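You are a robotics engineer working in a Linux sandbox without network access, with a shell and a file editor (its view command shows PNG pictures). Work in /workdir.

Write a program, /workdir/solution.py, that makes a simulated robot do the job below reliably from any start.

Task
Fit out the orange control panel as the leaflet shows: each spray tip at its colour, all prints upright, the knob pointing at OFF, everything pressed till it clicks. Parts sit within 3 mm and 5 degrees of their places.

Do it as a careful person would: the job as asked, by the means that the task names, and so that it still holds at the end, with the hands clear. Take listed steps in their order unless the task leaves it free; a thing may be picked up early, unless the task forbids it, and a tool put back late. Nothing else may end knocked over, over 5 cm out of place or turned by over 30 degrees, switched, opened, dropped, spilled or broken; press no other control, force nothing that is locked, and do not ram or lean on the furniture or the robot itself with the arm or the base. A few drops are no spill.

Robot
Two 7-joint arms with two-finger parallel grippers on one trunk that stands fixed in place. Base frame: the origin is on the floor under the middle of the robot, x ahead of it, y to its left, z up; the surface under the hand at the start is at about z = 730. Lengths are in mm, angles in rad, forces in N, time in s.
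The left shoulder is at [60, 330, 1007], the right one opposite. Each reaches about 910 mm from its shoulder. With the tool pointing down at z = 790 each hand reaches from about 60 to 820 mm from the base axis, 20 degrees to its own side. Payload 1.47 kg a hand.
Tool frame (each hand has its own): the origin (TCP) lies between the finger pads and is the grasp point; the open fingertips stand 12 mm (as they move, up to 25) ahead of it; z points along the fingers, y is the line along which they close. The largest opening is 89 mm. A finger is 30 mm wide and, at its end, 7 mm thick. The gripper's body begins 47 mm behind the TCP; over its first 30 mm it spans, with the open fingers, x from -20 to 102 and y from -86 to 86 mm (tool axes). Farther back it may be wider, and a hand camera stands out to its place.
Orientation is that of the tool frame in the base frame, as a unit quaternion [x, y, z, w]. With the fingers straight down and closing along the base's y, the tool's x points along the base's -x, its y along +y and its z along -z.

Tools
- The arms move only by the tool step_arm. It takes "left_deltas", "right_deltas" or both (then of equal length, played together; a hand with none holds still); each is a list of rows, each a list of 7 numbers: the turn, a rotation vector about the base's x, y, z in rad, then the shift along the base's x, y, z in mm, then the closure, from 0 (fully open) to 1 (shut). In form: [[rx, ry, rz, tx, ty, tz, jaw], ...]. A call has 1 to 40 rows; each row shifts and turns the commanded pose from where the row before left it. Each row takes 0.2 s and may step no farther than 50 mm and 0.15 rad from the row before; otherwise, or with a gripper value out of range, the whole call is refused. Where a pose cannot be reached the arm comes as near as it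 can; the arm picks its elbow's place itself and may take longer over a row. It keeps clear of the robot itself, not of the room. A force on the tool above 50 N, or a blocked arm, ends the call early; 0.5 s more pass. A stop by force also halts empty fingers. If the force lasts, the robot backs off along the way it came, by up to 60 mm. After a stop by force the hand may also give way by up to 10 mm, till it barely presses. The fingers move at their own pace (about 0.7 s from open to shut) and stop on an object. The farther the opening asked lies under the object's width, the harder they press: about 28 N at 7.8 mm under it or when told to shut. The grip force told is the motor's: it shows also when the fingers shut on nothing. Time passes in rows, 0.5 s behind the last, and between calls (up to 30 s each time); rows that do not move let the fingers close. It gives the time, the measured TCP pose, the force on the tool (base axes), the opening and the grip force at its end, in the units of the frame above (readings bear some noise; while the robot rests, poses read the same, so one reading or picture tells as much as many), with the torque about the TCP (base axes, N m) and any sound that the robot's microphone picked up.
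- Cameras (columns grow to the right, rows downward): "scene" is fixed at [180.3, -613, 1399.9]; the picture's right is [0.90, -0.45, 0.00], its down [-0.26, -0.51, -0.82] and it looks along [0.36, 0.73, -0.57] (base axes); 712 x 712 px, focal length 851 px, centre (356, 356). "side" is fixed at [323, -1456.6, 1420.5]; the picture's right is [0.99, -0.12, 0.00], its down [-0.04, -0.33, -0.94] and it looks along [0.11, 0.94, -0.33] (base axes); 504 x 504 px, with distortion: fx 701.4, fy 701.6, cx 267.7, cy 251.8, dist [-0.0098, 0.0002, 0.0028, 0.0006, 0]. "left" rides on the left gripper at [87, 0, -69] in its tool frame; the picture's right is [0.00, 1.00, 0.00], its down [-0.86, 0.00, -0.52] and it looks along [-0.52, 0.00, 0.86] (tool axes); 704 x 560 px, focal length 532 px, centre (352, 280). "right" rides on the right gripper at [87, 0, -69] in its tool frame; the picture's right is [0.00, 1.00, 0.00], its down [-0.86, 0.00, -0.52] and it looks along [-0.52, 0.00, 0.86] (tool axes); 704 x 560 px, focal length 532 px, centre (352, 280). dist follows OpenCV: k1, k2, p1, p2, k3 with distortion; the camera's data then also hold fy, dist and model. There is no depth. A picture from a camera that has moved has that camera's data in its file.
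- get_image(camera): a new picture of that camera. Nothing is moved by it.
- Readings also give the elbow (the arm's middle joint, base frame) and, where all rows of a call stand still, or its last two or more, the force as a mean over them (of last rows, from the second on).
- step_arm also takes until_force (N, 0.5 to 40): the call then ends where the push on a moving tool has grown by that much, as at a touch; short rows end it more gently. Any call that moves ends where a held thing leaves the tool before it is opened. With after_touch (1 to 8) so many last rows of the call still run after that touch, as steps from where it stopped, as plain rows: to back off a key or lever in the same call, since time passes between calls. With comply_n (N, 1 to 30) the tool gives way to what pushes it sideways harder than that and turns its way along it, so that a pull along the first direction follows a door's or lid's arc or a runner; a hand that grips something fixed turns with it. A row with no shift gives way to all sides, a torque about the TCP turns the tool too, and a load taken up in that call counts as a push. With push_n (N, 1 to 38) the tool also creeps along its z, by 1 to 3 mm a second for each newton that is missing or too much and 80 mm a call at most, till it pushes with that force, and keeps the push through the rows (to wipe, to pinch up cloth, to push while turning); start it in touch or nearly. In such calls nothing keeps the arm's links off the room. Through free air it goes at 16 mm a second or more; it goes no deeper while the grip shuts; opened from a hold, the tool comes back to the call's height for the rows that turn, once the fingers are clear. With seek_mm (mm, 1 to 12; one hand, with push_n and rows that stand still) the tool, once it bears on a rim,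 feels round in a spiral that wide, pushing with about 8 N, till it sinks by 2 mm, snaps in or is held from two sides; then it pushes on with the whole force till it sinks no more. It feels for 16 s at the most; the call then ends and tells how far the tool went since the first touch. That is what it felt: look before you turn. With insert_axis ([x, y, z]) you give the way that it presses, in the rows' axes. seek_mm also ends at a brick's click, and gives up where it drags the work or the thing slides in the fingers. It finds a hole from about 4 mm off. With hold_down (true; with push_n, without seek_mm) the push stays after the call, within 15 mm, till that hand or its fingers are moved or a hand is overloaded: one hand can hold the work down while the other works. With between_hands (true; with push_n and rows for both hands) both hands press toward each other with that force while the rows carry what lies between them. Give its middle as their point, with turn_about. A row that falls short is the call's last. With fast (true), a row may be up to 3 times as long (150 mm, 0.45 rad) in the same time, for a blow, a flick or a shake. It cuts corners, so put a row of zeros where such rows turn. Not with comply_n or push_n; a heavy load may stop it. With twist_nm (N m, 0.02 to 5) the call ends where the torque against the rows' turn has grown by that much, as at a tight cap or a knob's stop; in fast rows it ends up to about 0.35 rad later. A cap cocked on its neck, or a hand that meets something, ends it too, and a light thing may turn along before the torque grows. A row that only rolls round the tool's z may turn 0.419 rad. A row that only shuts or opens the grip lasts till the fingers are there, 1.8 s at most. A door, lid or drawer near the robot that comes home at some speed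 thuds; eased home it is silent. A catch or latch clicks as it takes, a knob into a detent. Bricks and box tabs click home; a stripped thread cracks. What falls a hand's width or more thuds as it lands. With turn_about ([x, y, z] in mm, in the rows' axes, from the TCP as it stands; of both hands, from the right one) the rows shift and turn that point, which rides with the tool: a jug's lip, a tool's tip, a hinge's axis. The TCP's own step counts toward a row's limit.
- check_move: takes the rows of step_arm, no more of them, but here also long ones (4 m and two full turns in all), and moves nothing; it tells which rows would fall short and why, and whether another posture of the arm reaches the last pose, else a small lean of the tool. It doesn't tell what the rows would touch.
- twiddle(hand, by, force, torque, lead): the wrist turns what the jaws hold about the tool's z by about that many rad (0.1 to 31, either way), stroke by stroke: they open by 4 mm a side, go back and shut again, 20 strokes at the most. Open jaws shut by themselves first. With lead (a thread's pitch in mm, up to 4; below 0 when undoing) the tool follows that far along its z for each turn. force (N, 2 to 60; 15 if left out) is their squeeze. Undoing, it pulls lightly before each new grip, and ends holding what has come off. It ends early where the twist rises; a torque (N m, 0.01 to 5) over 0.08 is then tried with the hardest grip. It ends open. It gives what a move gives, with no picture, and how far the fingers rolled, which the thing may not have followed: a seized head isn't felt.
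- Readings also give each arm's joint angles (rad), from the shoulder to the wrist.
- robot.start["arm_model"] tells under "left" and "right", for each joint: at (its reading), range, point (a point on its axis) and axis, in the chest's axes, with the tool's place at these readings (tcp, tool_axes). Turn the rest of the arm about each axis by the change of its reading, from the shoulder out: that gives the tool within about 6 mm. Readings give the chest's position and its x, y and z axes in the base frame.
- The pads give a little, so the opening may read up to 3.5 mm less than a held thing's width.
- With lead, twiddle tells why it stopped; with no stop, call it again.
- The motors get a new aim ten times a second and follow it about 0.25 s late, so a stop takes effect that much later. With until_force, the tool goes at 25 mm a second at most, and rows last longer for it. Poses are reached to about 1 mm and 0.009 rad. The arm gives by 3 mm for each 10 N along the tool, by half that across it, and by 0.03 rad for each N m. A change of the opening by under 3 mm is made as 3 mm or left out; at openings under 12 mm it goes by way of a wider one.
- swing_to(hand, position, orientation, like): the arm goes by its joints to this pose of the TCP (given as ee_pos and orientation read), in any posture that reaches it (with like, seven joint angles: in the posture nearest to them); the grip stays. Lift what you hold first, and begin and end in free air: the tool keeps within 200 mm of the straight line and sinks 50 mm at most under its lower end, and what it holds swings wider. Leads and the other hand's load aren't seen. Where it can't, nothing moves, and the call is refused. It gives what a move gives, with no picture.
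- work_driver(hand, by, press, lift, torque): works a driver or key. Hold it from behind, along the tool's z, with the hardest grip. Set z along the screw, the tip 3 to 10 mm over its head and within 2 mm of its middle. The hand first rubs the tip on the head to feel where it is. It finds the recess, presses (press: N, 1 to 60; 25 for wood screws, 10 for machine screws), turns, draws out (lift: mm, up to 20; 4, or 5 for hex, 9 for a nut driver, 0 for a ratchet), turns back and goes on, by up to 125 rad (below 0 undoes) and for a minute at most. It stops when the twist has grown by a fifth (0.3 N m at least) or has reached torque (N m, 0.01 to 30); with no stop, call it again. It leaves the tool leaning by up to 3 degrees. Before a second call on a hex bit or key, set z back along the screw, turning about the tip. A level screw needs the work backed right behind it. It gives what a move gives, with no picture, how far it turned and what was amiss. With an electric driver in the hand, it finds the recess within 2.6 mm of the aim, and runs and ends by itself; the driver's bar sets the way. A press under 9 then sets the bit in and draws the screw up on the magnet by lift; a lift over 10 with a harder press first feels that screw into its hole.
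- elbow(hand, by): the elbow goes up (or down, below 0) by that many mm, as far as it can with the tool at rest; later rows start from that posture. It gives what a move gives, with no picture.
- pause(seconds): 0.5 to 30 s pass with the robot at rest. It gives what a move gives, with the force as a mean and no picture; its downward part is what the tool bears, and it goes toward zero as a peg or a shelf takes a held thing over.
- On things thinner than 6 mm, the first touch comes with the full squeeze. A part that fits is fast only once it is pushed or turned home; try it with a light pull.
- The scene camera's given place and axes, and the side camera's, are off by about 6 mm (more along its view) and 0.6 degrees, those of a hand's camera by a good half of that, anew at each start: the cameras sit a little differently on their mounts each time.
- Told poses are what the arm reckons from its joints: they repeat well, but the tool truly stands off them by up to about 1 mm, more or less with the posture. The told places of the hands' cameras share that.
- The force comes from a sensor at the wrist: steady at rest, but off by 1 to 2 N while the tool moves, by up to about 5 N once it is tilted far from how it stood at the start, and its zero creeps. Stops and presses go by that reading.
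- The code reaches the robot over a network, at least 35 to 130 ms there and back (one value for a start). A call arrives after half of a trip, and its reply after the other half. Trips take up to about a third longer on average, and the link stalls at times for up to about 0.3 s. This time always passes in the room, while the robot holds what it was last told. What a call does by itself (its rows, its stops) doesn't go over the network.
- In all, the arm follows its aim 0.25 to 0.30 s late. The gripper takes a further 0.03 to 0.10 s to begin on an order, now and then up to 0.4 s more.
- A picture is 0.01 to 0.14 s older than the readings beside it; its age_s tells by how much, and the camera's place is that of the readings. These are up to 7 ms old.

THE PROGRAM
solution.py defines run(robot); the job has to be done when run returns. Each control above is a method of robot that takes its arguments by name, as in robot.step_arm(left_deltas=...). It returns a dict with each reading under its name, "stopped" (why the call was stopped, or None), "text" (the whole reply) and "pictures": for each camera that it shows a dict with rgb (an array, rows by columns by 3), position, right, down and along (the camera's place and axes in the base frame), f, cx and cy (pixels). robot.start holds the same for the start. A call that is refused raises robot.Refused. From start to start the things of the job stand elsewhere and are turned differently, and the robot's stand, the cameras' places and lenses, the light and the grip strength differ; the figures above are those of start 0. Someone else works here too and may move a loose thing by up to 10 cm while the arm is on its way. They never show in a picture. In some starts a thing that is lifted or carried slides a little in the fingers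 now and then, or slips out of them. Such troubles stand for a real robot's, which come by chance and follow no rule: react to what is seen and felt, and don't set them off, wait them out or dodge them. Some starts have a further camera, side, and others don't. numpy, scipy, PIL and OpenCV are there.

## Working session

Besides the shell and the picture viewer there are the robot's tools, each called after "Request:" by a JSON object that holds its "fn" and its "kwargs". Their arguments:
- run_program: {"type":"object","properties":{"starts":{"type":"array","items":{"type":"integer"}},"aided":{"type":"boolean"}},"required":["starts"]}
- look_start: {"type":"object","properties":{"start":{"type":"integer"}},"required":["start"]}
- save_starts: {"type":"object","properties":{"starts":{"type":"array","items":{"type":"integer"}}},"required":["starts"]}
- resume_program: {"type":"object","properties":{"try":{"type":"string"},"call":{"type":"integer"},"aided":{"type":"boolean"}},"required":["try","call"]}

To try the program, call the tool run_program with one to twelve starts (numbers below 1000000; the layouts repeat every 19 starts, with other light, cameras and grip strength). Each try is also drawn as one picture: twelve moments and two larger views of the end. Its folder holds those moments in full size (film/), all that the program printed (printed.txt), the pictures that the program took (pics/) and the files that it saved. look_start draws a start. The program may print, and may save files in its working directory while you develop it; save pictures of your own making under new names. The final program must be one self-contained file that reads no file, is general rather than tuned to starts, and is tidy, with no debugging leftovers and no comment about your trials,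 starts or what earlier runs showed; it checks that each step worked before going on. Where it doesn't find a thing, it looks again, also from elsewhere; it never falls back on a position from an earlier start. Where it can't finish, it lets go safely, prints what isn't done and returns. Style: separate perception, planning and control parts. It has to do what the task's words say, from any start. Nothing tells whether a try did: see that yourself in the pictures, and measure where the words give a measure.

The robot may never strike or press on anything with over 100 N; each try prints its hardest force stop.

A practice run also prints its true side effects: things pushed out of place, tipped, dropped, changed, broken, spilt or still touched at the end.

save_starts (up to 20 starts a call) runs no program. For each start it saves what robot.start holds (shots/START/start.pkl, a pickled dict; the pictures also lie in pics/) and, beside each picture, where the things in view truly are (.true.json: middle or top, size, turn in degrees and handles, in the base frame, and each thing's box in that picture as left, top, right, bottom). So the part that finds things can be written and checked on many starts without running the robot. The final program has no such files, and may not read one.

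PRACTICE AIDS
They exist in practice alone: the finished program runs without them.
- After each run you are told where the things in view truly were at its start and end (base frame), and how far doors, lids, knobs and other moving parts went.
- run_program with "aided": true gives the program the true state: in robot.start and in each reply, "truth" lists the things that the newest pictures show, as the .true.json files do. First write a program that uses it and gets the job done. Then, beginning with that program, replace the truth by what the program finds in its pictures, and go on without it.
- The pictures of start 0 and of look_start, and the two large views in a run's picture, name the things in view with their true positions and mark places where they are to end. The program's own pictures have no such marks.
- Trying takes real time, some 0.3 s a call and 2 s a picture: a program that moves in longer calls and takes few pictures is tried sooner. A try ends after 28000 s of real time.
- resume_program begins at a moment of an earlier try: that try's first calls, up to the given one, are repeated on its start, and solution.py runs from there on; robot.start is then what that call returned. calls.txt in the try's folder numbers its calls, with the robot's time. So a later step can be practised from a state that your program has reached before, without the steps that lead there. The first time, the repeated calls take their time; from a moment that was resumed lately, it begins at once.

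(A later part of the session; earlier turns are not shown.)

Request:
{"fn": "run_program", "kwargs": {"starts": [150,151,152,153,154,155,156,157,158,159,160,161]}}

```text
start 150: the program ran to its end; ended at 1590 s after 957 calls; force stops 0; side effects: none; picture: runs/054_start150/film.png
truly, at the start (base frame, mm): control panel middle [624.0, 155.0, 753.0], turned -91.0 degrees; grommet middle [672.0, 478.0, 737.0], turned -24.0 degrees; red spray tip middle [630.0, -77.0, 741.0], turned -97.0 degrees; grommet middle [294.0, 309.0, 737.0], turned -94.0 degrees; yellow spray tip middle [351.0, 14.0, 741.0], turned 96.0 degrees; grommet middle [613.0, 375.0, 737.0], turned -30.0 degrees; green spray tip middle [691.0, -99.0, 741.0], turned -51.0 degrees; grommet middle [676.0, 423.0, 737.0], turned -137.0 degrees; white spray tip middle [541.0, -35.0, 750.0], turned -90.0 degrees; grommet middle [712.0, 368.0, 737.0], turned -120.0 degrees; black spray tip middle [585.0, -35.0, 750.0], turned -90.0 degrees; pressure gauge middle [418.0, 73.0, 743.0], turned 35.0 degrees; hour meter middle [369.0, 206.0, 742.0], turned -62.0 degrees; blue indicator middle [494.0, 359.0, 741.0], turned -169.0 degrees; rocker unit middle [418.0, 284.0, 744.0], turned 148.0 degrees; soap knob middle [496.0, 75.0, 739.0], turned 25.0 degrees
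truly, at the end (base frame, mm): control panel middle [625.0, 156.0, 753.0], turned -93.0 degrees; grommet middle [660.0, 50.0, 765.0], turned 125.0 degrees; red spray tip middle [671.0, 258.0, 772.0], turned -141.0 degrees; grommet middle [662.0, 102.0, 765.0], turned -83.0 degrees; yellow spray tip middle [668.0, 206.0, 772.0], turned -167.0 degrees; grommet middle [668.0, 206.0, 765.0], turned -43.0 degrees; green spray tip middle [665.0, 154.0, 772.0], turned 177.0 degrees; grommet middle [665.0, 154.0, 765.0], turned -34.0 degrees; white spray tip middle [662.0, 102.0, 772.0], turned -91.0 degrees; grommet middle [671.0, 258.0, 765.0], turned -75.0 degrees; black spray tip middle [660.0, 50.0, 772.0], turned -76.0 degrees; pressure gauge middle [597.0, 260.0, 762.0], turned -95.0 degrees; hour meter middle [593.0, 194.0, 761.0], turned -93.0 degrees; blue indicator middle [591.0, 142.0, 766.0], turned -108.0 degrees; rocker unit middle [588.0, 100.0, 763.0], turned -93.0 degrees; soap knob middle [585.0, 48.0, 774.0], turned -93.0 degrees
The panel is fitted out.

start 151: the program ran to its end; ended at 1683 s after 1009 calls; force stops 0; side effects: none; picture: runs/054_start151/film.png
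truly, at the start (base frame, mm): control panel middle [649.0, 122.0, 753.0], turned -75.0 degrees; grommet middle [442.0, 78.0, 737.0], turned 166.0 degrees; red spray tip middle [646.0, -126.0, 741.0], turned -111.0 degrees; grommet middle [618.0, 382.0, 737.0], turned -48.0 degrees; yellow spray tip middle [323.0, -106.0, 741.0], turned -29.0 degrees; grommet middle [411.0, 168.0, 737.0], turned 35.0 degrees; green spray tip middle [750.0, -131.0, 741.0], turned 163.0 degrees; grommet middle [522.0, 327.0, 737.0], turned 96.0 degrees; white spray tip middle [541.0, -85.0, 750.0], turned -90.0 degrees; grommet middle [408.0, 283.0, 737.0], turned -71.0 degrees; black spray tip middle [591.0, -117.0, 741.0], turned 173.0 degrees; pressure gauge middle [283.0, 211.0, 743.0], turned -102.0 degrees; hour meter middle [522.0, -141.0, 742.0], turned 118.0 degrees; blue indicator middle [370.0, 105.0, 741.0], turned -111.0 degrees; rocker unit middle [426.0, -23.0, 744.0], turned 34.0 degrees; soap knob middle [490.0, 131.0, 739.0], turned -114.0 degrees
truly, at the end (base frame, mm): control panel middle [640.0, 119.0, 753.0], turned -76.0 degrees; grommet middle [653.0, 230.0, 765.0], turned -150.0 degrees; red spray tip middle [653.0, 230.0, 772.0], turned -154.0 degrees; grommet middle [704.0, 28.0, 765.0], turned 130.0 degrees; yellow spray tip middle [666.0, 179.0, 772.0], turned -165.0 degrees; grommet middle [666.0, 179.0, 765.0], turned 23.0 degrees; green spray tip middle [679.0, 129.0, 772.0], turned -155.0 degrees; grommet middle [679.0, 129.0, 765.0], turned -157.0 degrees; white spray tip middle [691.0, 78.0, 772.0], turned 73.0 degrees; grommet middle [691.0, 78.0, 765.0], turned 112.0 degrees; black spray tip middle [704.0, 28.0, 772.0], turned -67.0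 degrees; pressure gauge middle [582.0, 209.0, 762.0], turned -75.0 degrees; hour meter middle [598.0, 145.0, 761.0], turned -76.0 degrees; blue indicator middle [611.0, 95.0, 766.0], turned -90.0 degrees; rocker unit middle [621.0, 54.0, 763.0], turned -75.0 degrees; soap knob middle [634.0, 4.0, 774.0], turned -76.0 degrees
The panel is fitted out.

start 152: the program ran to its end; ended at 1813 s after 1098 calls; force stops 0; side effects: none; picture: runs/054_start152/film.png
truly, at the start (base frame, mm): control panel middle [620.0, 115.0, 753.0], turned -90.0 degrees; grommet middle [398.0, -16.0, 737.0], turned 142.0 degrees; red spray tip middle [629.0, -85.0, 750.0], turned -90.0 degrees; grommet middle [402.0, 286.0, 737.0], turned -139.0 degrees; yellow spray tip middle [430.0, -126.0, 741.0], turned 36.0 degrees; grommet middle [723.0, 89.0, 737.0], turned -174.0 degrees; green spray tip middle [726.0, -155.0, 741.0], turned -180.0 degrees; grommet middle [402.0, 151.0, 737.0], turned 76.0 degrees; white spray tip middle [528.0, -122.0, 741.0], turned -113.0 degrees; grommet middle [329.0, 312.0, 737.0], turned 113.0 degrees; black spray tip middle [567.0, -153.0, 741.0], turned 63.0 degrees; pressure gauge middle [474.0, 122.0, 743.0], turned 89.0 degrees; hour meter middle [472.0, 13.0, 742.0], turned 162.0 degrees; blue indicator middle [538.0, 411.0, 741.0], turned 89.0 degrees; rocker unit middle [493.0, 299.0, 744.0], turned 122.0 degrees; soap knob middle [486.0, 201.0, 739.0], turned -45.0 degrees
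truly, at the end (base frame, mm): control panel middle [618.0, 111.0, 753.0], turned -91.0 degrees; grommet middle [660.0, 214.0, 765.0], turned -22.0 degrees; red spray tip middle [660.0, 214.0, 772.0], turned 15.0 degrees; grommet middle [658.0, 110.0, 765.0], turned 160.0 degrees; yellow spray tip middle [659.0, 162.0, 772.0], turned -106.0 degrees; grommet middle [657.0, 6.0, 765.0], turned 83.0 degrees; green spray tip middle [658.0, 110.0, 772.0], turned 167.0 degrees; grommet middle [659.0, 162.0, 765.0], turned 78.0 degrees; white spray tip middle [658.0, 58.0, 772.0], turned 116.0 degrees; grommet middle [658.0, 58.0, 765.0], turned -156.0 degrees; black spray tip middle [657.0, 6.0, 772.0], turned 73.0 degrees; pressure gauge middle [586.0, 213.0, 762.0], turned -92.0 degrees; hour meter middle [585.0, 147.0, 761.0], turned -91.0 degrees; blue indicator middle [584.0, 95.0, 766.0], turned -135.0 degrees; rocker unit middle [584.0, 53.0, 763.0], turned -91.0 degrees; soap knob middle [583.0, 1.0, 774.0], turned -90.0 degrees
Setback: the gauge isn't where it was.
The panel is fitted out.

start 153: the program ran to its end; ended at 1745 s after 1083 calls; force stops 0; side effects: none; picture: runs/054_start153/film.png
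truly, at the start (base frame, mm): control panel middle [601.0, 176.0, 753.0], turned -97.0 degrees; grommet middle [631.0, 401.0, 737.0], turned -16.0 degrees; red spray tip middle [629.0, -35.0, 750.0], turned -90.0 degrees; grommet middle [802.0, 393.0, 737.0], turned 55.0 degrees; yellow spray tip middle [315.0, 46.0, 741.0], turned -83.0 degrees; grommet middle [457.0, 457.0, 737.0], turned -33.0 degrees; green spray tip middle [673.0, -35.0, 750.0], turned -90.0 degrees; grommet middle [422.0, 402.0, 737.0], turned -82.0 degrees; white spray tip middle [408.0, -35.0, 741.0], turned -135.0 degrees; grommet middle [694.0, 443.0, 737.0], turned -144.0 degrees; black spray tip middle [521.0, 1.0, 741.0], turned 173.0 degrees; pressure gauge middle [450.0, 151.0, 743.0], turned 135.0 degrees; hour meter middle [443.0, 320.0, 742.0], turned 140.0 degrees; blue indicator middle [627.0, 447.0, 741.0], turned 179.0 degrees; rocker unit middle [577.0, 408.0, 744.0], turned -52.0 degrees; soap knob middle [405.0, 241.0, 739.0], turned -117.0 degrees
truly, at the end (base frame, mm): control panel middle [602.0, 181.0, 753.0], turned -97.0 degrees; grommet middle [648.0, 228.0, 765.0], turned -170.0 degrees; red spray tip middle [654.0, 280.0, 772.0], turned -83.0 degrees; grommet middle [630.0, 73.0, 765.0], turned -43.0 degrees; yellow spray tip middle [648.0, 228.0, 772.0], turned 174.0 degrees; grommet middle [636.0, 125.0, 765.0], turned 110.0 degrees; green spray tip middle [642.0, 176.0, 772.0], turned 81.0 degrees; grommet middle [654.0, 280.0, 765.0], turned -133.0 degrees; white spray tip middle [636.0, 125.0, 772.0], turned -111.0 degrees; grommet middle [642.0, 176.0, 765.0], turned 123.0 degrees; black spray tip middle [630.0, 73.0, 772.0], turned -56.0 degrees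; pressure gauge middle [580.0, 286.0, 762.0], turned -96.0 degrees; hour meter middle [572.0, 221.0, 761.0], turned -97.0 degrees; blue indicator middle [566.0, 169.0, 766.0], turned 52.0 degrees; rocker unit middle [562.0, 127.0, 763.0], turned -97.0 degrees; soap knob middle [556.0, 76.0, 774.0], turned -96.0 degrees
Setback: the grommet isn't where it was.
The panel is fitted out.

start 154: the program ran to its end; ended at 1760 s after 1001 calls; force stops 0; side effects: none; picture: runs/054_start154/film.png
truly, at the start (base frame, mm): control panel middle [682.0, 100.0, 753.0], turned 84.0 degrees; grommet middle [704.0, 376.0, 737.0], turned -121.0 degrees; red spray tip middle [741.0, -131.0, 741.0], turned -146.0 degrees; grommet middle [328.0, 234.0, 737.0], turned 133.0 degrees; yellow spray tip middle [486.0, -27.0, 741.0], turned -179.0 degrees; grommet middle [792.0, 430.0, 737.0], turned 32.0 degrees; green spray tip middle [814.0, -125.0, 741.0], turned 29.0 degrees; grommet middle [523.0, 367.0, 737.0], turned 118.0 degrees; white spray tip middle [591.0, -85.0, 750.0], turned -90.0 degrees; grommet middle [588.0, 312.0, 737.0], turned 14.0 degrees; black spray tip middle [635.0, -85.0, 750.0], turned -90.0 degrees; pressure gauge middle [540.0, 118.0, 743.0], turned -103.0 degrees; hour meter middle [423.0, -47.0, 742.0], turned 8.0 degrees; blue indicator middle [547.0, 218.0, 741.0], turned 170.0 degrees; rocker unit middle [449.0, 165.0, 744.0], turned -64.0 degrees; soap knob middle [487.0, 36.0, 739.0], turned 18.0 degrees
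truly, at the end (base frame, mm): control panel middle [679.0, 99.0, 753.0], turned 84.0 degrees; grommet middle [639.0, 103.0, 765.0], turned -172.0 degrees; red spray tip middle [628.0, 0.0, 772.0], turned -176.0 degrees; grommet middle [633.0, 51.0, 765.0], turned -101.0 degrees; yellow spray tip middle [633.0, 51.0, 772.0], turned -82.0 degrees; grommet middle [650.0, 206.0, 765.0], turned -4.0 degrees; green spray tip middle [639.0, 103.0, 772.0], turned -177.0 degrees; grommet middle [645.0, 155.0, 765.0], turned 90.0 degrees; white spray tip middle [645.0, 155.0, 772.0], turned 159.0 degrees; grommet middle [628.0, 0.0, 765.0], turned 52.0 degrees; black spray tip middle [650.0, 206.0, 772.0], turned 65.0 degrees; pressure gauge middle [701.0, -6.0, 762.0], turned 81.0 degrees; hour meter middle [709.0, 59.0, 761.0], turned 84.0 degrees; blue indicator middle [714.0, 111.0, 766.0], turned -135.0 degrees; rocker unit middle [719.0, 153.0, 763.0], turned 84.0 degrees; soap knob middle [724.0, 204.0, 774.0], turned 83.0 degrees
The panel is fitted out.

start 155: the program ran to its end; ended at 1687 s after 1062 calls; force stops 0; side effects: none; picture: runs/054_start155/film.png
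truly, at the start (base frame, mm): control panel middle [615.0, 102.0, 753.0], turned -88.0 degrees; grommet middle [727.0, 200.0, 737.0], turned 136.0 degrees; red spray tip middle [629.0, -85.0, 750.0], turned -90.0 degrees; grommet middle [384.0, -23.0, 737.0], turned 97.0 degrees; yellow spray tip middle [324.0, 59.0, 741.0], turned -132.0 degrees; grommet middle [729.0, 21.0, 737.0], turned -124.0 degrees; green spray tip middle [750.0, -118.0, 741.0], turned 69.0 degrees; grommet middle [533.0, 409.0, 737.0], turned 50.0 degrees; white spray tip middle [541.0, -85.0, 750.0], turned -90.0 degrees; grommet middle [495.0, 80.0, 737.0], turned -60.0 degrees; black spray tip middle [487.0, -124.0, 741.0], turned 111.0 degrees; pressure gauge middle [469.0, 17.0, 743.0], turned 7.0 degrees; hour meter middle [483.0, 249.0, 742.0], turned -27.0 degrees; blue indicator middle [384.0, 316.0, 741.0], turned -136.0 degrees; rocker unit middle [595.0, 305.0, 744.0], turned -87.0 degrees; soap knob middle [480.0, 183.0, 739.0], turned 97.0 degrees
truly, at the end (base frame, mm): control panel middle [625.0, 105.0, 753.0], turned -87.0 degrees; grommet middle [665.0, 107.0, 765.0], turned -41.0 degrees; red spray tip middle [660.0, 211.0, 772.0], turned -130.0 degrees; grommet middle [660.0, 211.0, 765.0], turned -50.0 degrees; yellow spray tip middle [663.0, 159.0, 772.0], turned -163.0 degrees; grommet middle [668.0, 55.0, 765.0], turned 105.0 degrees; green spray tip middle [665.0, 107.0, 772.0], turned -177.0 degrees; grommet middle [671.0, 3.0, 765.0], turned -154.0 degrees; white spray tip middle [668.0, 55.0, 772.0], turned -103.0 degrees; grommet middle [663.0, 159.0, 765.0], turned 28.0 degrees; black spray tip middle [671.0, 3.0, 772.0], turned -85.0 degrees; pressure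 gauge middle [586.0, 205.0, 762.0], turned -86.0 degrees; hour meter middle [590.0, 139.0, 761.0], turned -87.0 degrees; blue indicator middle [592.0, 87.0, 766.0], turned 44.0 degrees; rocker unit middle [595.0, 45.0, 763.0], turned -86.0 degrees; soap knob middle [597.0, -6.0, 774.0], turned -86.0 degrees
The panel is fitted out.

start 156: the program ran to its end; ended at 1464 s after 966 calls; force stops 0; side effects: none; picture: runs/054_start156/film.png
truly, at the start (base frame, mm): control panel middle [670.0, 165.0, 753.0], turned -90.0 degrees; grommet middle [363.0, 358.0, 737.0], turned 42.0 degrees; red spray tip middle [679.0, -35.0, 750.0], turned -90.0 degrees; grommet middle [469.0, 127.0, 737.0], turned 46.0 degrees; yellow spray tip middle [547.0, 28.0, 741.0], turned 90.0 degrees; grommet middle [695.0, 394.0, 737.0], turned 38.0 degrees; green spray tip middle [771.0, 122.0, 741.0], turned 165.0 degrees; grommet middle [780.0, 289.0, 737.0], turned -113.0 degrees; white spray tip middle [491.0, -117.0, 741.0], turned 171.0 degrees; grommet middle [605.0, 442.0, 737.0], turned 129.0 degrees; black spray tip middle [635.0, -35.0, 750.0], turned -90.0 degrees; pressure gauge middle [447.0, 278.0, 743.0], turned -86.0 degrees; hour meter middle [535.0, 114.0, 742.0], turned -46.0 degrees; blue indicator middle [518.0, 303.0, 741.0], turned 113.0 degrees; rocker unit middle [781.0, 228.0, 744.0], turned 143.0 degrees; soap knob middle [437.0, 54.0, 739.0], turned 46.0 degrees
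truly, at the end (base frame, mm): control panel middle [670.0, 168.0, 753.0], turned -91.0 degrees; grommet middle [710.0, 167.0, 765.0], turned 54.0 degrees; red spray tip middle [712.0, 271.0, 772.0], turned 165.0 degrees; grommet middle [712.0, 271.0, 765.0], turned 31.0 degrees; yellow spray tip middle [711.0, 219.0, 772.0], turned -165.0 degrees; grommet middle [711.0, 219.0, 765.0], turned -24.0 degrees; green spray tip middle [710.0, 167.0, 772.0], turned 168.0 degrees; grommet middle [709.0, 115.0, 765.0], turned 158.0 degrees; white spray tip middle [709.0, 115.0, 772.0], turned 179.0 degrees; grommet middle [708.0, 63.0, 765.0], turned -82.0 degrees; black spray tip middle [708.0, 63.0, 772.0], turned -91.0 degrees; pressure gauge middle [638.0, 270.0, 762.0], turned -91.0 degrees; hour meter middle [636.0, 204.0, 761.0], turned -91.0 degrees; blue indicator middle [636.0, 152.0, 766.0], turned 131.0 degrees; rocker unit middle [635.0, 110.0, 763.0], turned -91.0 degrees; soap knob middle [634.0, 58.0, 774.0], turned -90.0 degrees
The panel is fitted out.

start 157: the program ran to its end; ended at 1576 s after 983 calls; force stops 0; side effects: none; picture: runs/054_start157/film.png
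truly, at the start (base frame, mm): control panel middle [728.0, 112.0, 753.0], turned -87.0 degrees; grommet middle [747.0, 336.0, 737.0], turned 72.0 degrees; red spray tip middle [679.0, -85.0, 750.0], turned -90.0 degrees; grommet middle [486.0, 374.0, 737.0], turned -165.0 degrees; yellow spray tip middle [379.0, -83.0, 741.0], turned 167.0 degrees; grommet middle [782.0, 384.0, 737.0], turned 178.0 degrees; green spray tip middle [772.0, -110.0, 741.0], turned 113.0 degrees; grommet middle [644.0, 392.0, 737.0], turned 25.0 degrees; white spray tip middle [588.0, -49.0, 741.0], turned -81.0 degrees; grommet middle [477.0, 130.0, 737.0], turned 72.0 degrees; black spray tip middle [635.0, -85.0, 750.0], turned -90.0 degrees; pressure gauge middle [595.0, 302.0, 743.0], turned 116.0 degrees; hour meter middle [578.0, 30.0, 742.0], turned 36.0 degrees; blue indicator middle [434.0, 329.0, 741.0], turned 77.0 degrees; rocker unit middle [471.0, -29.0, 744.0], turned 14.0 degrees; soap knob middle [588.0, 218.0, 739.0], turned 146.0 degrees
truly, at the end (base frame, mm): control panel middle [712.0, 119.0, 753.0], turned -85.0 degrees; grommet middle [748.0, 174.0, 765.0], turned -1.0 degrees; red spray tip middle [743.0, 226.0, 772.0], turned -115.0 degrees; grommet middle [752.0, 122.0, 765.0], turned 94.0 degrees; yellow spray tip middle [748.0, 174.0, 772.0], turned -176.0 degrees; grommet middle [761.0, 19.0, 765.0], turned 65.0 degrees; green spray tip middle [752.0, 122.0, 772.0], turned 153.0 degrees; grommet middle [757.0, 71.0, 765.0], turned 175.0 degrees; white spray tip middle [757.0, 71.0, 772.0], turned 169.0 degrees; grommet middle [743.0, 226.0, 765.0], turned 135.0 degrees; black spray tip middle [761.0, 19.0, 772.0], turned -60.0 degrees; pressure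 gauge middle [670.0, 218.0, 762.0], turned -86.0 degrees; hour meter middle [675.0, 152.0, 761.0], turned -85.0 degrees; blue indicator middle [680.0, 100.0, 766.0], turned -130.0 degrees; rocker unit middle [683.0, 58.0, 763.0], turned -85.0 degrees; soap knob middle [688.0, 6.0, 774.0], turned -85.0 degrees
The panel is fitted out.

start 158: the program ran to its end; ended at 1828 s after 1086 calls; force stops 0; side effects: none; picture: runs/054_start158/film.png
truly, at the start (base frame, mm): control panel middle [633.0, 123.0, 753.0], turned -91.0 degrees; grommet middle [620.0, 393.0, 737.0], turned -154.0 degrees; red spray tip middle [629.0, -85.0, 750.0], turned -90.0 degrees; grommet middle [414.0, 334.0, 737.0], turned 15.0 degrees; yellow spray tip middle [482.0, -195.0, 741.0], turned 5.0 degrees; grommet middle [526.0, 366.0, 737.0], turned -111.0 degrees; green spray tip middle [744.0, -82.0, 741.0], turned -179.0 degrees; grommet middle [517.0, 440.0, 737.0], turned 123.0 degrees; white spray tip middle [422.0, -93.0, 741.0], turned -149.0 degrees; grommet middle [387.0, 251.0, 737.0], turned -62.0 degrees; black spray tip middle [592.0, -120.0, 741.0], turned 101.0 degrees; pressure gauge middle [495.0, 62.0, 743.0], turned 40.0 degrees; hour meter middle [477.0, -22.0, 742.0], turned -6.0 degrees; blue indicator middle [748.0, 124.0, 741.0], turned -150.0 degrees; rocker unit middle [423.0, 33.0, 744.0], turned 93.0 degrees; soap knob middle [469.0, 228.0, 739.0], turned 16.0 degrees
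truly, at the end (base frame, mm): control panel middle [627.0, 126.0, 753.0], turned -92.0 degrees; grommet middle [666.0, 73.0, 765.0], turned -33.0 degrees; red spray tip middle [670.0, 229.0, 772.0], turned 179.0 degrees; grommet middle [670.0, 229.0, 765.0], turned 48.0 degrees; yellow spray tip middle [669.0, 177.0, 772.0], turned -90.0 degrees; grommet middle [667.0, 125.0, 765.0], turned 32.0 degrees; green spray tip middle [667.0, 125.0, 772.0], turned -148.0 degrees; grommet middle [664.0, 21.0, 765.0], turned -89.0 degrees; white spray tip middle [666.0, 73.0, 772.0], turned -121.0 degrees; grommet middle [669.0, 177.0, 765.0], turned -89.0 degrees; black spray tip middle [664.0, 21.0, 772.0], turned -88.0 degrees; pressure gauge middle [596.0, 229.0, 762.0], turned -91.0 degrees; hour meter middle [594.0, 163.0, 761.0], turned -92.0 degrees; blue indicator middle [593.0, 111.0, 766.0], turned 69.0 degrees; rocker unit middle [592.0, 69.0, 763.0], turned -92.0 degrees; soap knob middle [590.0, 17.0, 774.0], turned -91.0 degrees
Setback: the grommet isn't where it was.
The panel is fitted out.

start 159: the program ran to its end; ended at 1668 s after 1070 calls; force stops 0; side effects: none; picture: runs/054_start159/film.png
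truly, at the start (base frame, mm): control panel middle [620.0, 238.0, 753.0], turned -88.0 degrees; grommet middle [447.0, 154.0, 737.0], turned 150.0 degrees; red spray tip middle [629.0, 15.0, 750.0], turned -90.0 degrees; grommet middle [740.0, 261.0, 737.0], turned -51.0 degrees; yellow spray tip middle [366.0, 44.0, 741.0], turned -155.0 degrees; grommet middle [559.0, 439.0, 737.0], turned -60.0 degrees; green spray tip middle [756.0, 56.0, 741.0], turned 136.0 degrees; grommet middle [327.0, 334.0, 737.0], turned -165.0 degrees; white spray tip middle [501.0, -80.0, 741.0], turned -127.0 degrees; grommet middle [657.0, 541.0, 737.0], turned -103.0 degrees; black spray tip middle [585.0, 15.0, 750.0], turned -90.0 degrees; pressure gauge middle [455.0, 248.0, 743.0], turned -18.0 degrees; hour meter middle [441.0, -53.0, 742.0], turned -109.0 degrees; blue indicator middle [432.0, 489.0, 741.0], turned -60.0 degrees; rocker unit middle [732.0, 133.0, 744.0], turned 1.0 degrees; soap knob middle [384.0, 286.0, 739.0], turned 14.0 degrees
truly, at the end (base frame, mm): control panel middle [624.0, 235.0, 753.0], turned -88.0 degrees; grommet middle [661.0, 340.0, 765.0], turned 140.0 degrees; red spray tip middle [661.0, 340.0, 772.0], turned -26.0 degrees; grommet middle [663.0, 288.0, 765.0], turned 117.0 degrees; yellow spray tip middle [663.0, 288.0, 772.0], turned -149.0 degrees; grommet middle [664.0, 236.0, 765.0], turned 78.0 degrees; green spray tip middle [664.0, 236.0, 772.0], turned -159.0 degrees; grommet middle [666.0, 184.0, 765.0], turned 81.0 degrees; white spray tip middle [666.0, 184.0, 772.0], turned -178.0 degrees; grommet middle [667.0, 132.0, 765.0], turned -140.0 degrees; black spray tip middle [667.0, 132.0, 772.0], turned 33.0 degrees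; pressure gauge middle [587.0, 336.0, 762.0], turned -87.0 degrees; hour meter middle [589.0, 270.0, 761.0], turned -89.0 degrees; blue indicator middle [591.0, 218.0, 766.0], turned -172.0 degrees; rocker unit middle [592.0, 176.0, 763.0], turned -88.0 degrees; soap knob middle [594.0, 124.0, 774.0], turned -89.0 degrees
Setback: the grommet isn't where it was.
The panel is fitted out.

start 160: the program ran to its end; ended at 1386 s after 913 calls; force stops 0; side effects: none; picture: runs/054_start160/film.png
truly, at the start (base frame, mm): control panel middle [672.0, 152.0, 753.0], turned -90.0 degrees; grommet middle [685.0, 440.0, 737.0], turned -88.0 degrees; red spray tip middle [679.0, -35.0, 750.0], turned -90.0 degrees; grommet middle [661.0, 377.0, 737.0], turned 74.0 degrees; yellow spray tip middle [471.0, -137.0, 741.0], turned 53.0 degrees; grommet middle [559.0, 298.0, 737.0], turned 48.0 degrees; green spray tip middle [835.0, -51.0, 741.0], turned 23.0 degrees; grommet middle [780.0, 294.0, 737.0], turned -53.0 degrees; white spray tip middle [514.0, 6.0, 741.0], turned -20.0 degrees; grommet middle [779.0, 405.0, 737.0], turned -7.0 degrees; black spray tip middle [635.0, -35.0, 750.0], turned -90.0 degrees; pressure gauge middle [366.0, 22.0, 743.0], turned -6.0 degrees; hour meter middle [404.0, 320.0, 742.0], turned -72.0 degrees; blue indicator middle [608.0, 492.0, 741.0], turned 57.0 degrees; rocker unit middle [783.0, 167.0, 744.0], turned 14.0 degrees; soap knob middle [535.0, 210.0, 739.0], turned 57.0 degrees
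truly, at the end (base frame, mm): control panel middle [674.0, 154.0, 753.0], turned -90.0 degrees; grommet middle [714.0, 102.0, 765.0], turned 65.0 degrees; red spray tip middle [714.0, 258.0, 772.0], turned 149.0 degrees; grommet middle [714.0, 206.0, 765.0], turned 136.0 degrees; yellow spray tip middle [714.0, 206.0, 772.0], turned -164.0 degrees; grommet middle [714.0, 258.0, 765.0], turned 62.0 degrees; green spray tip middle [714.0, 154.0, 772.0], turned -180.0 degrees; grommet middle [715.0, 50.0, 765.0], turned -157.0 degrees; white spray tip middle [714.0, 102.0, 772.0], turned -180.0 degrees; grommet middle [714.0, 154.0, 765.0], turned 23.0 degrees; black spray tip middle [715.0, 50.0, 772.0], turned -88.0 degrees; pressure gauge middle [640.0, 256.0, 762.0], turned -90.0 degrees; hour meter middle [640.0, 190.0, 761.0], turned -90.0 degrees; blue indicator middle [640.0, 138.0, 766.0], turned 77.0 degrees; rocker unit middle [640.0, 96.0, 763.0], turned -90.0 degrees; soap knob middle [641.0, 44.0, 774.0], turned -89.0 degrees
The panel is fitted out.

start 161: the program ran to its end; ended at 2228 s after 1247 calls; force stops 0; side effects: none; picture: runs/054_start161/film.png
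truly, at the start (base frame, mm): control panel middle [663.0, 129.0, 753.0], turned -86.0 degrees; grommet middle [520.0, -11.0, 737.0], turned 77.0 degrees; red spray tip middle [684.0, -117.0, 741.0], turned -73.0 degrees; grommet middle [773.0, 257.0, 737.0], turned 2.0 degrees; yellow spray tip middle [415.0, 2.0, 741.0], turned 2.0 degrees; grommet middle [533.0, 111.0, 737.0], turned 118.0 degrees; green spray tip middle [780.0, -10.0, 741.0], turned 8.0 degrees; grommet middle [687.0, 326.0, 737.0], turned 164.0 degrees; white spray tip middle [590.0, -123.0, 741.0], turned 42.0 degrees; grommet middle [530.0, 318.0, 737.0], turned -139.0 degrees; black spray tip middle [633.0, -118.0, 741.0], turned -21.0 degrees; pressure gauge middle [421.0, -67.0, 743.0], turned -53.0 degrees; hour meter middle [435.0, 69.0, 742.0], turned 123.0 degrees; blue indicator middle [377.0, 302.0, 741.0], turned -180.0 degrees; rocker unit middle [435.0, 264.0, 744.0], turned -74.0 degrees; soap knob middle [526.0, 228.0, 739.0], turned -119.0 degrees
truly, at the end (base frame, mm): control panel middle [667.0, 132.0, 753.0], turned -86.0 degrees; grommet middle [701.0, 239.0, 765.0], turned -127.0 degrees; red spray tip middle [701.0, 239.0, 772.0], turned 120.0 degrees; grommet middle [711.0, 83.0, 765.0], turned -85.0 degrees; yellow spray tip middle [704.0, 187.0, 772.0], turned -175.0 degrees; grommet middle [704.0, 187.0, 765.0], turned 52.0 degrees; green spray tip middle [707.0, 135.0, 772.0], turned 152.0 degrees; grommet middle [714.0, 31.0, 765.0], turned 4.0 degrees; white spray tip middle [711.0, 83.0, 772.0], turned 169.0 degrees; grommet middle [707.0, 135.0, 765.0], turned 88.0 degrees; black spray tip middle [714.0, 31.0, 772.0], turned -37.0 degrees; pressure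 gauge middle [627.0, 232.0, 762.0], turned -87.0 degrees; hour meter middle [631.0, 166.0, 761.0], turned -86.0 degrees; blue indicator middle [635.0, 114.0, 766.0], turned -99.0 degrees; rocker unit middle [637.0, 72.0, 763.0], turned -87.0 degrees; soap knob middle [641.0, 20.0, 774.0], turned -85.0 degrees
Setback: the grommet isn't where it was.
Setback: the black tip slipped out of the fingers.
The panel is fitted out.
```

View /workdir/runs/054_start161/film.png

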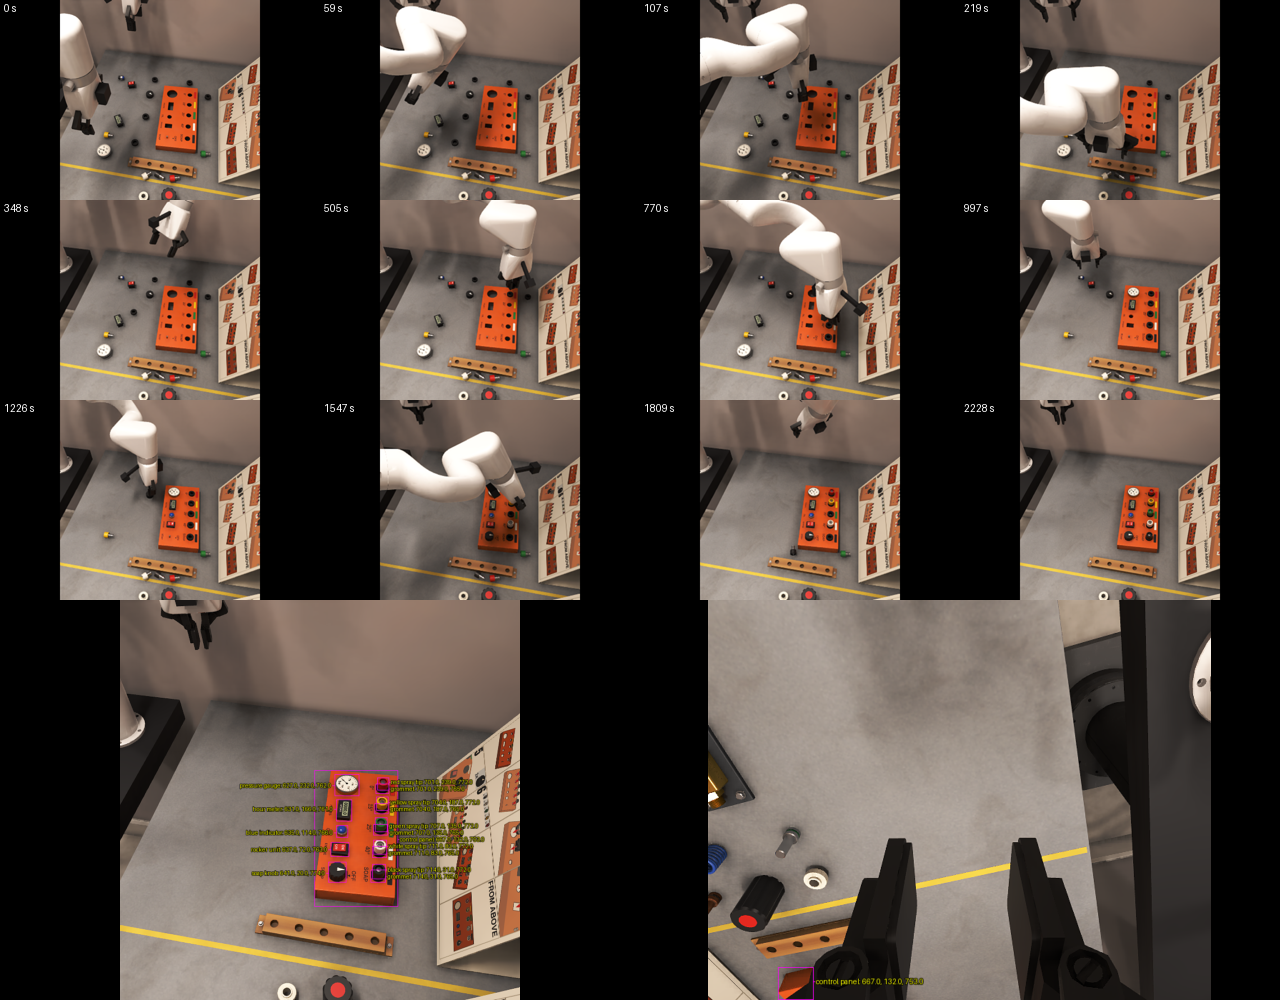

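```bash
cd /workdir && cmp solution.py runs/054_start161/solution.py && echo "solution.py is the file that was tried"; grep -cE "note\(|open\(|pickle|truth" solution.py
```

```text
solution.py is the file that was tried
0
```

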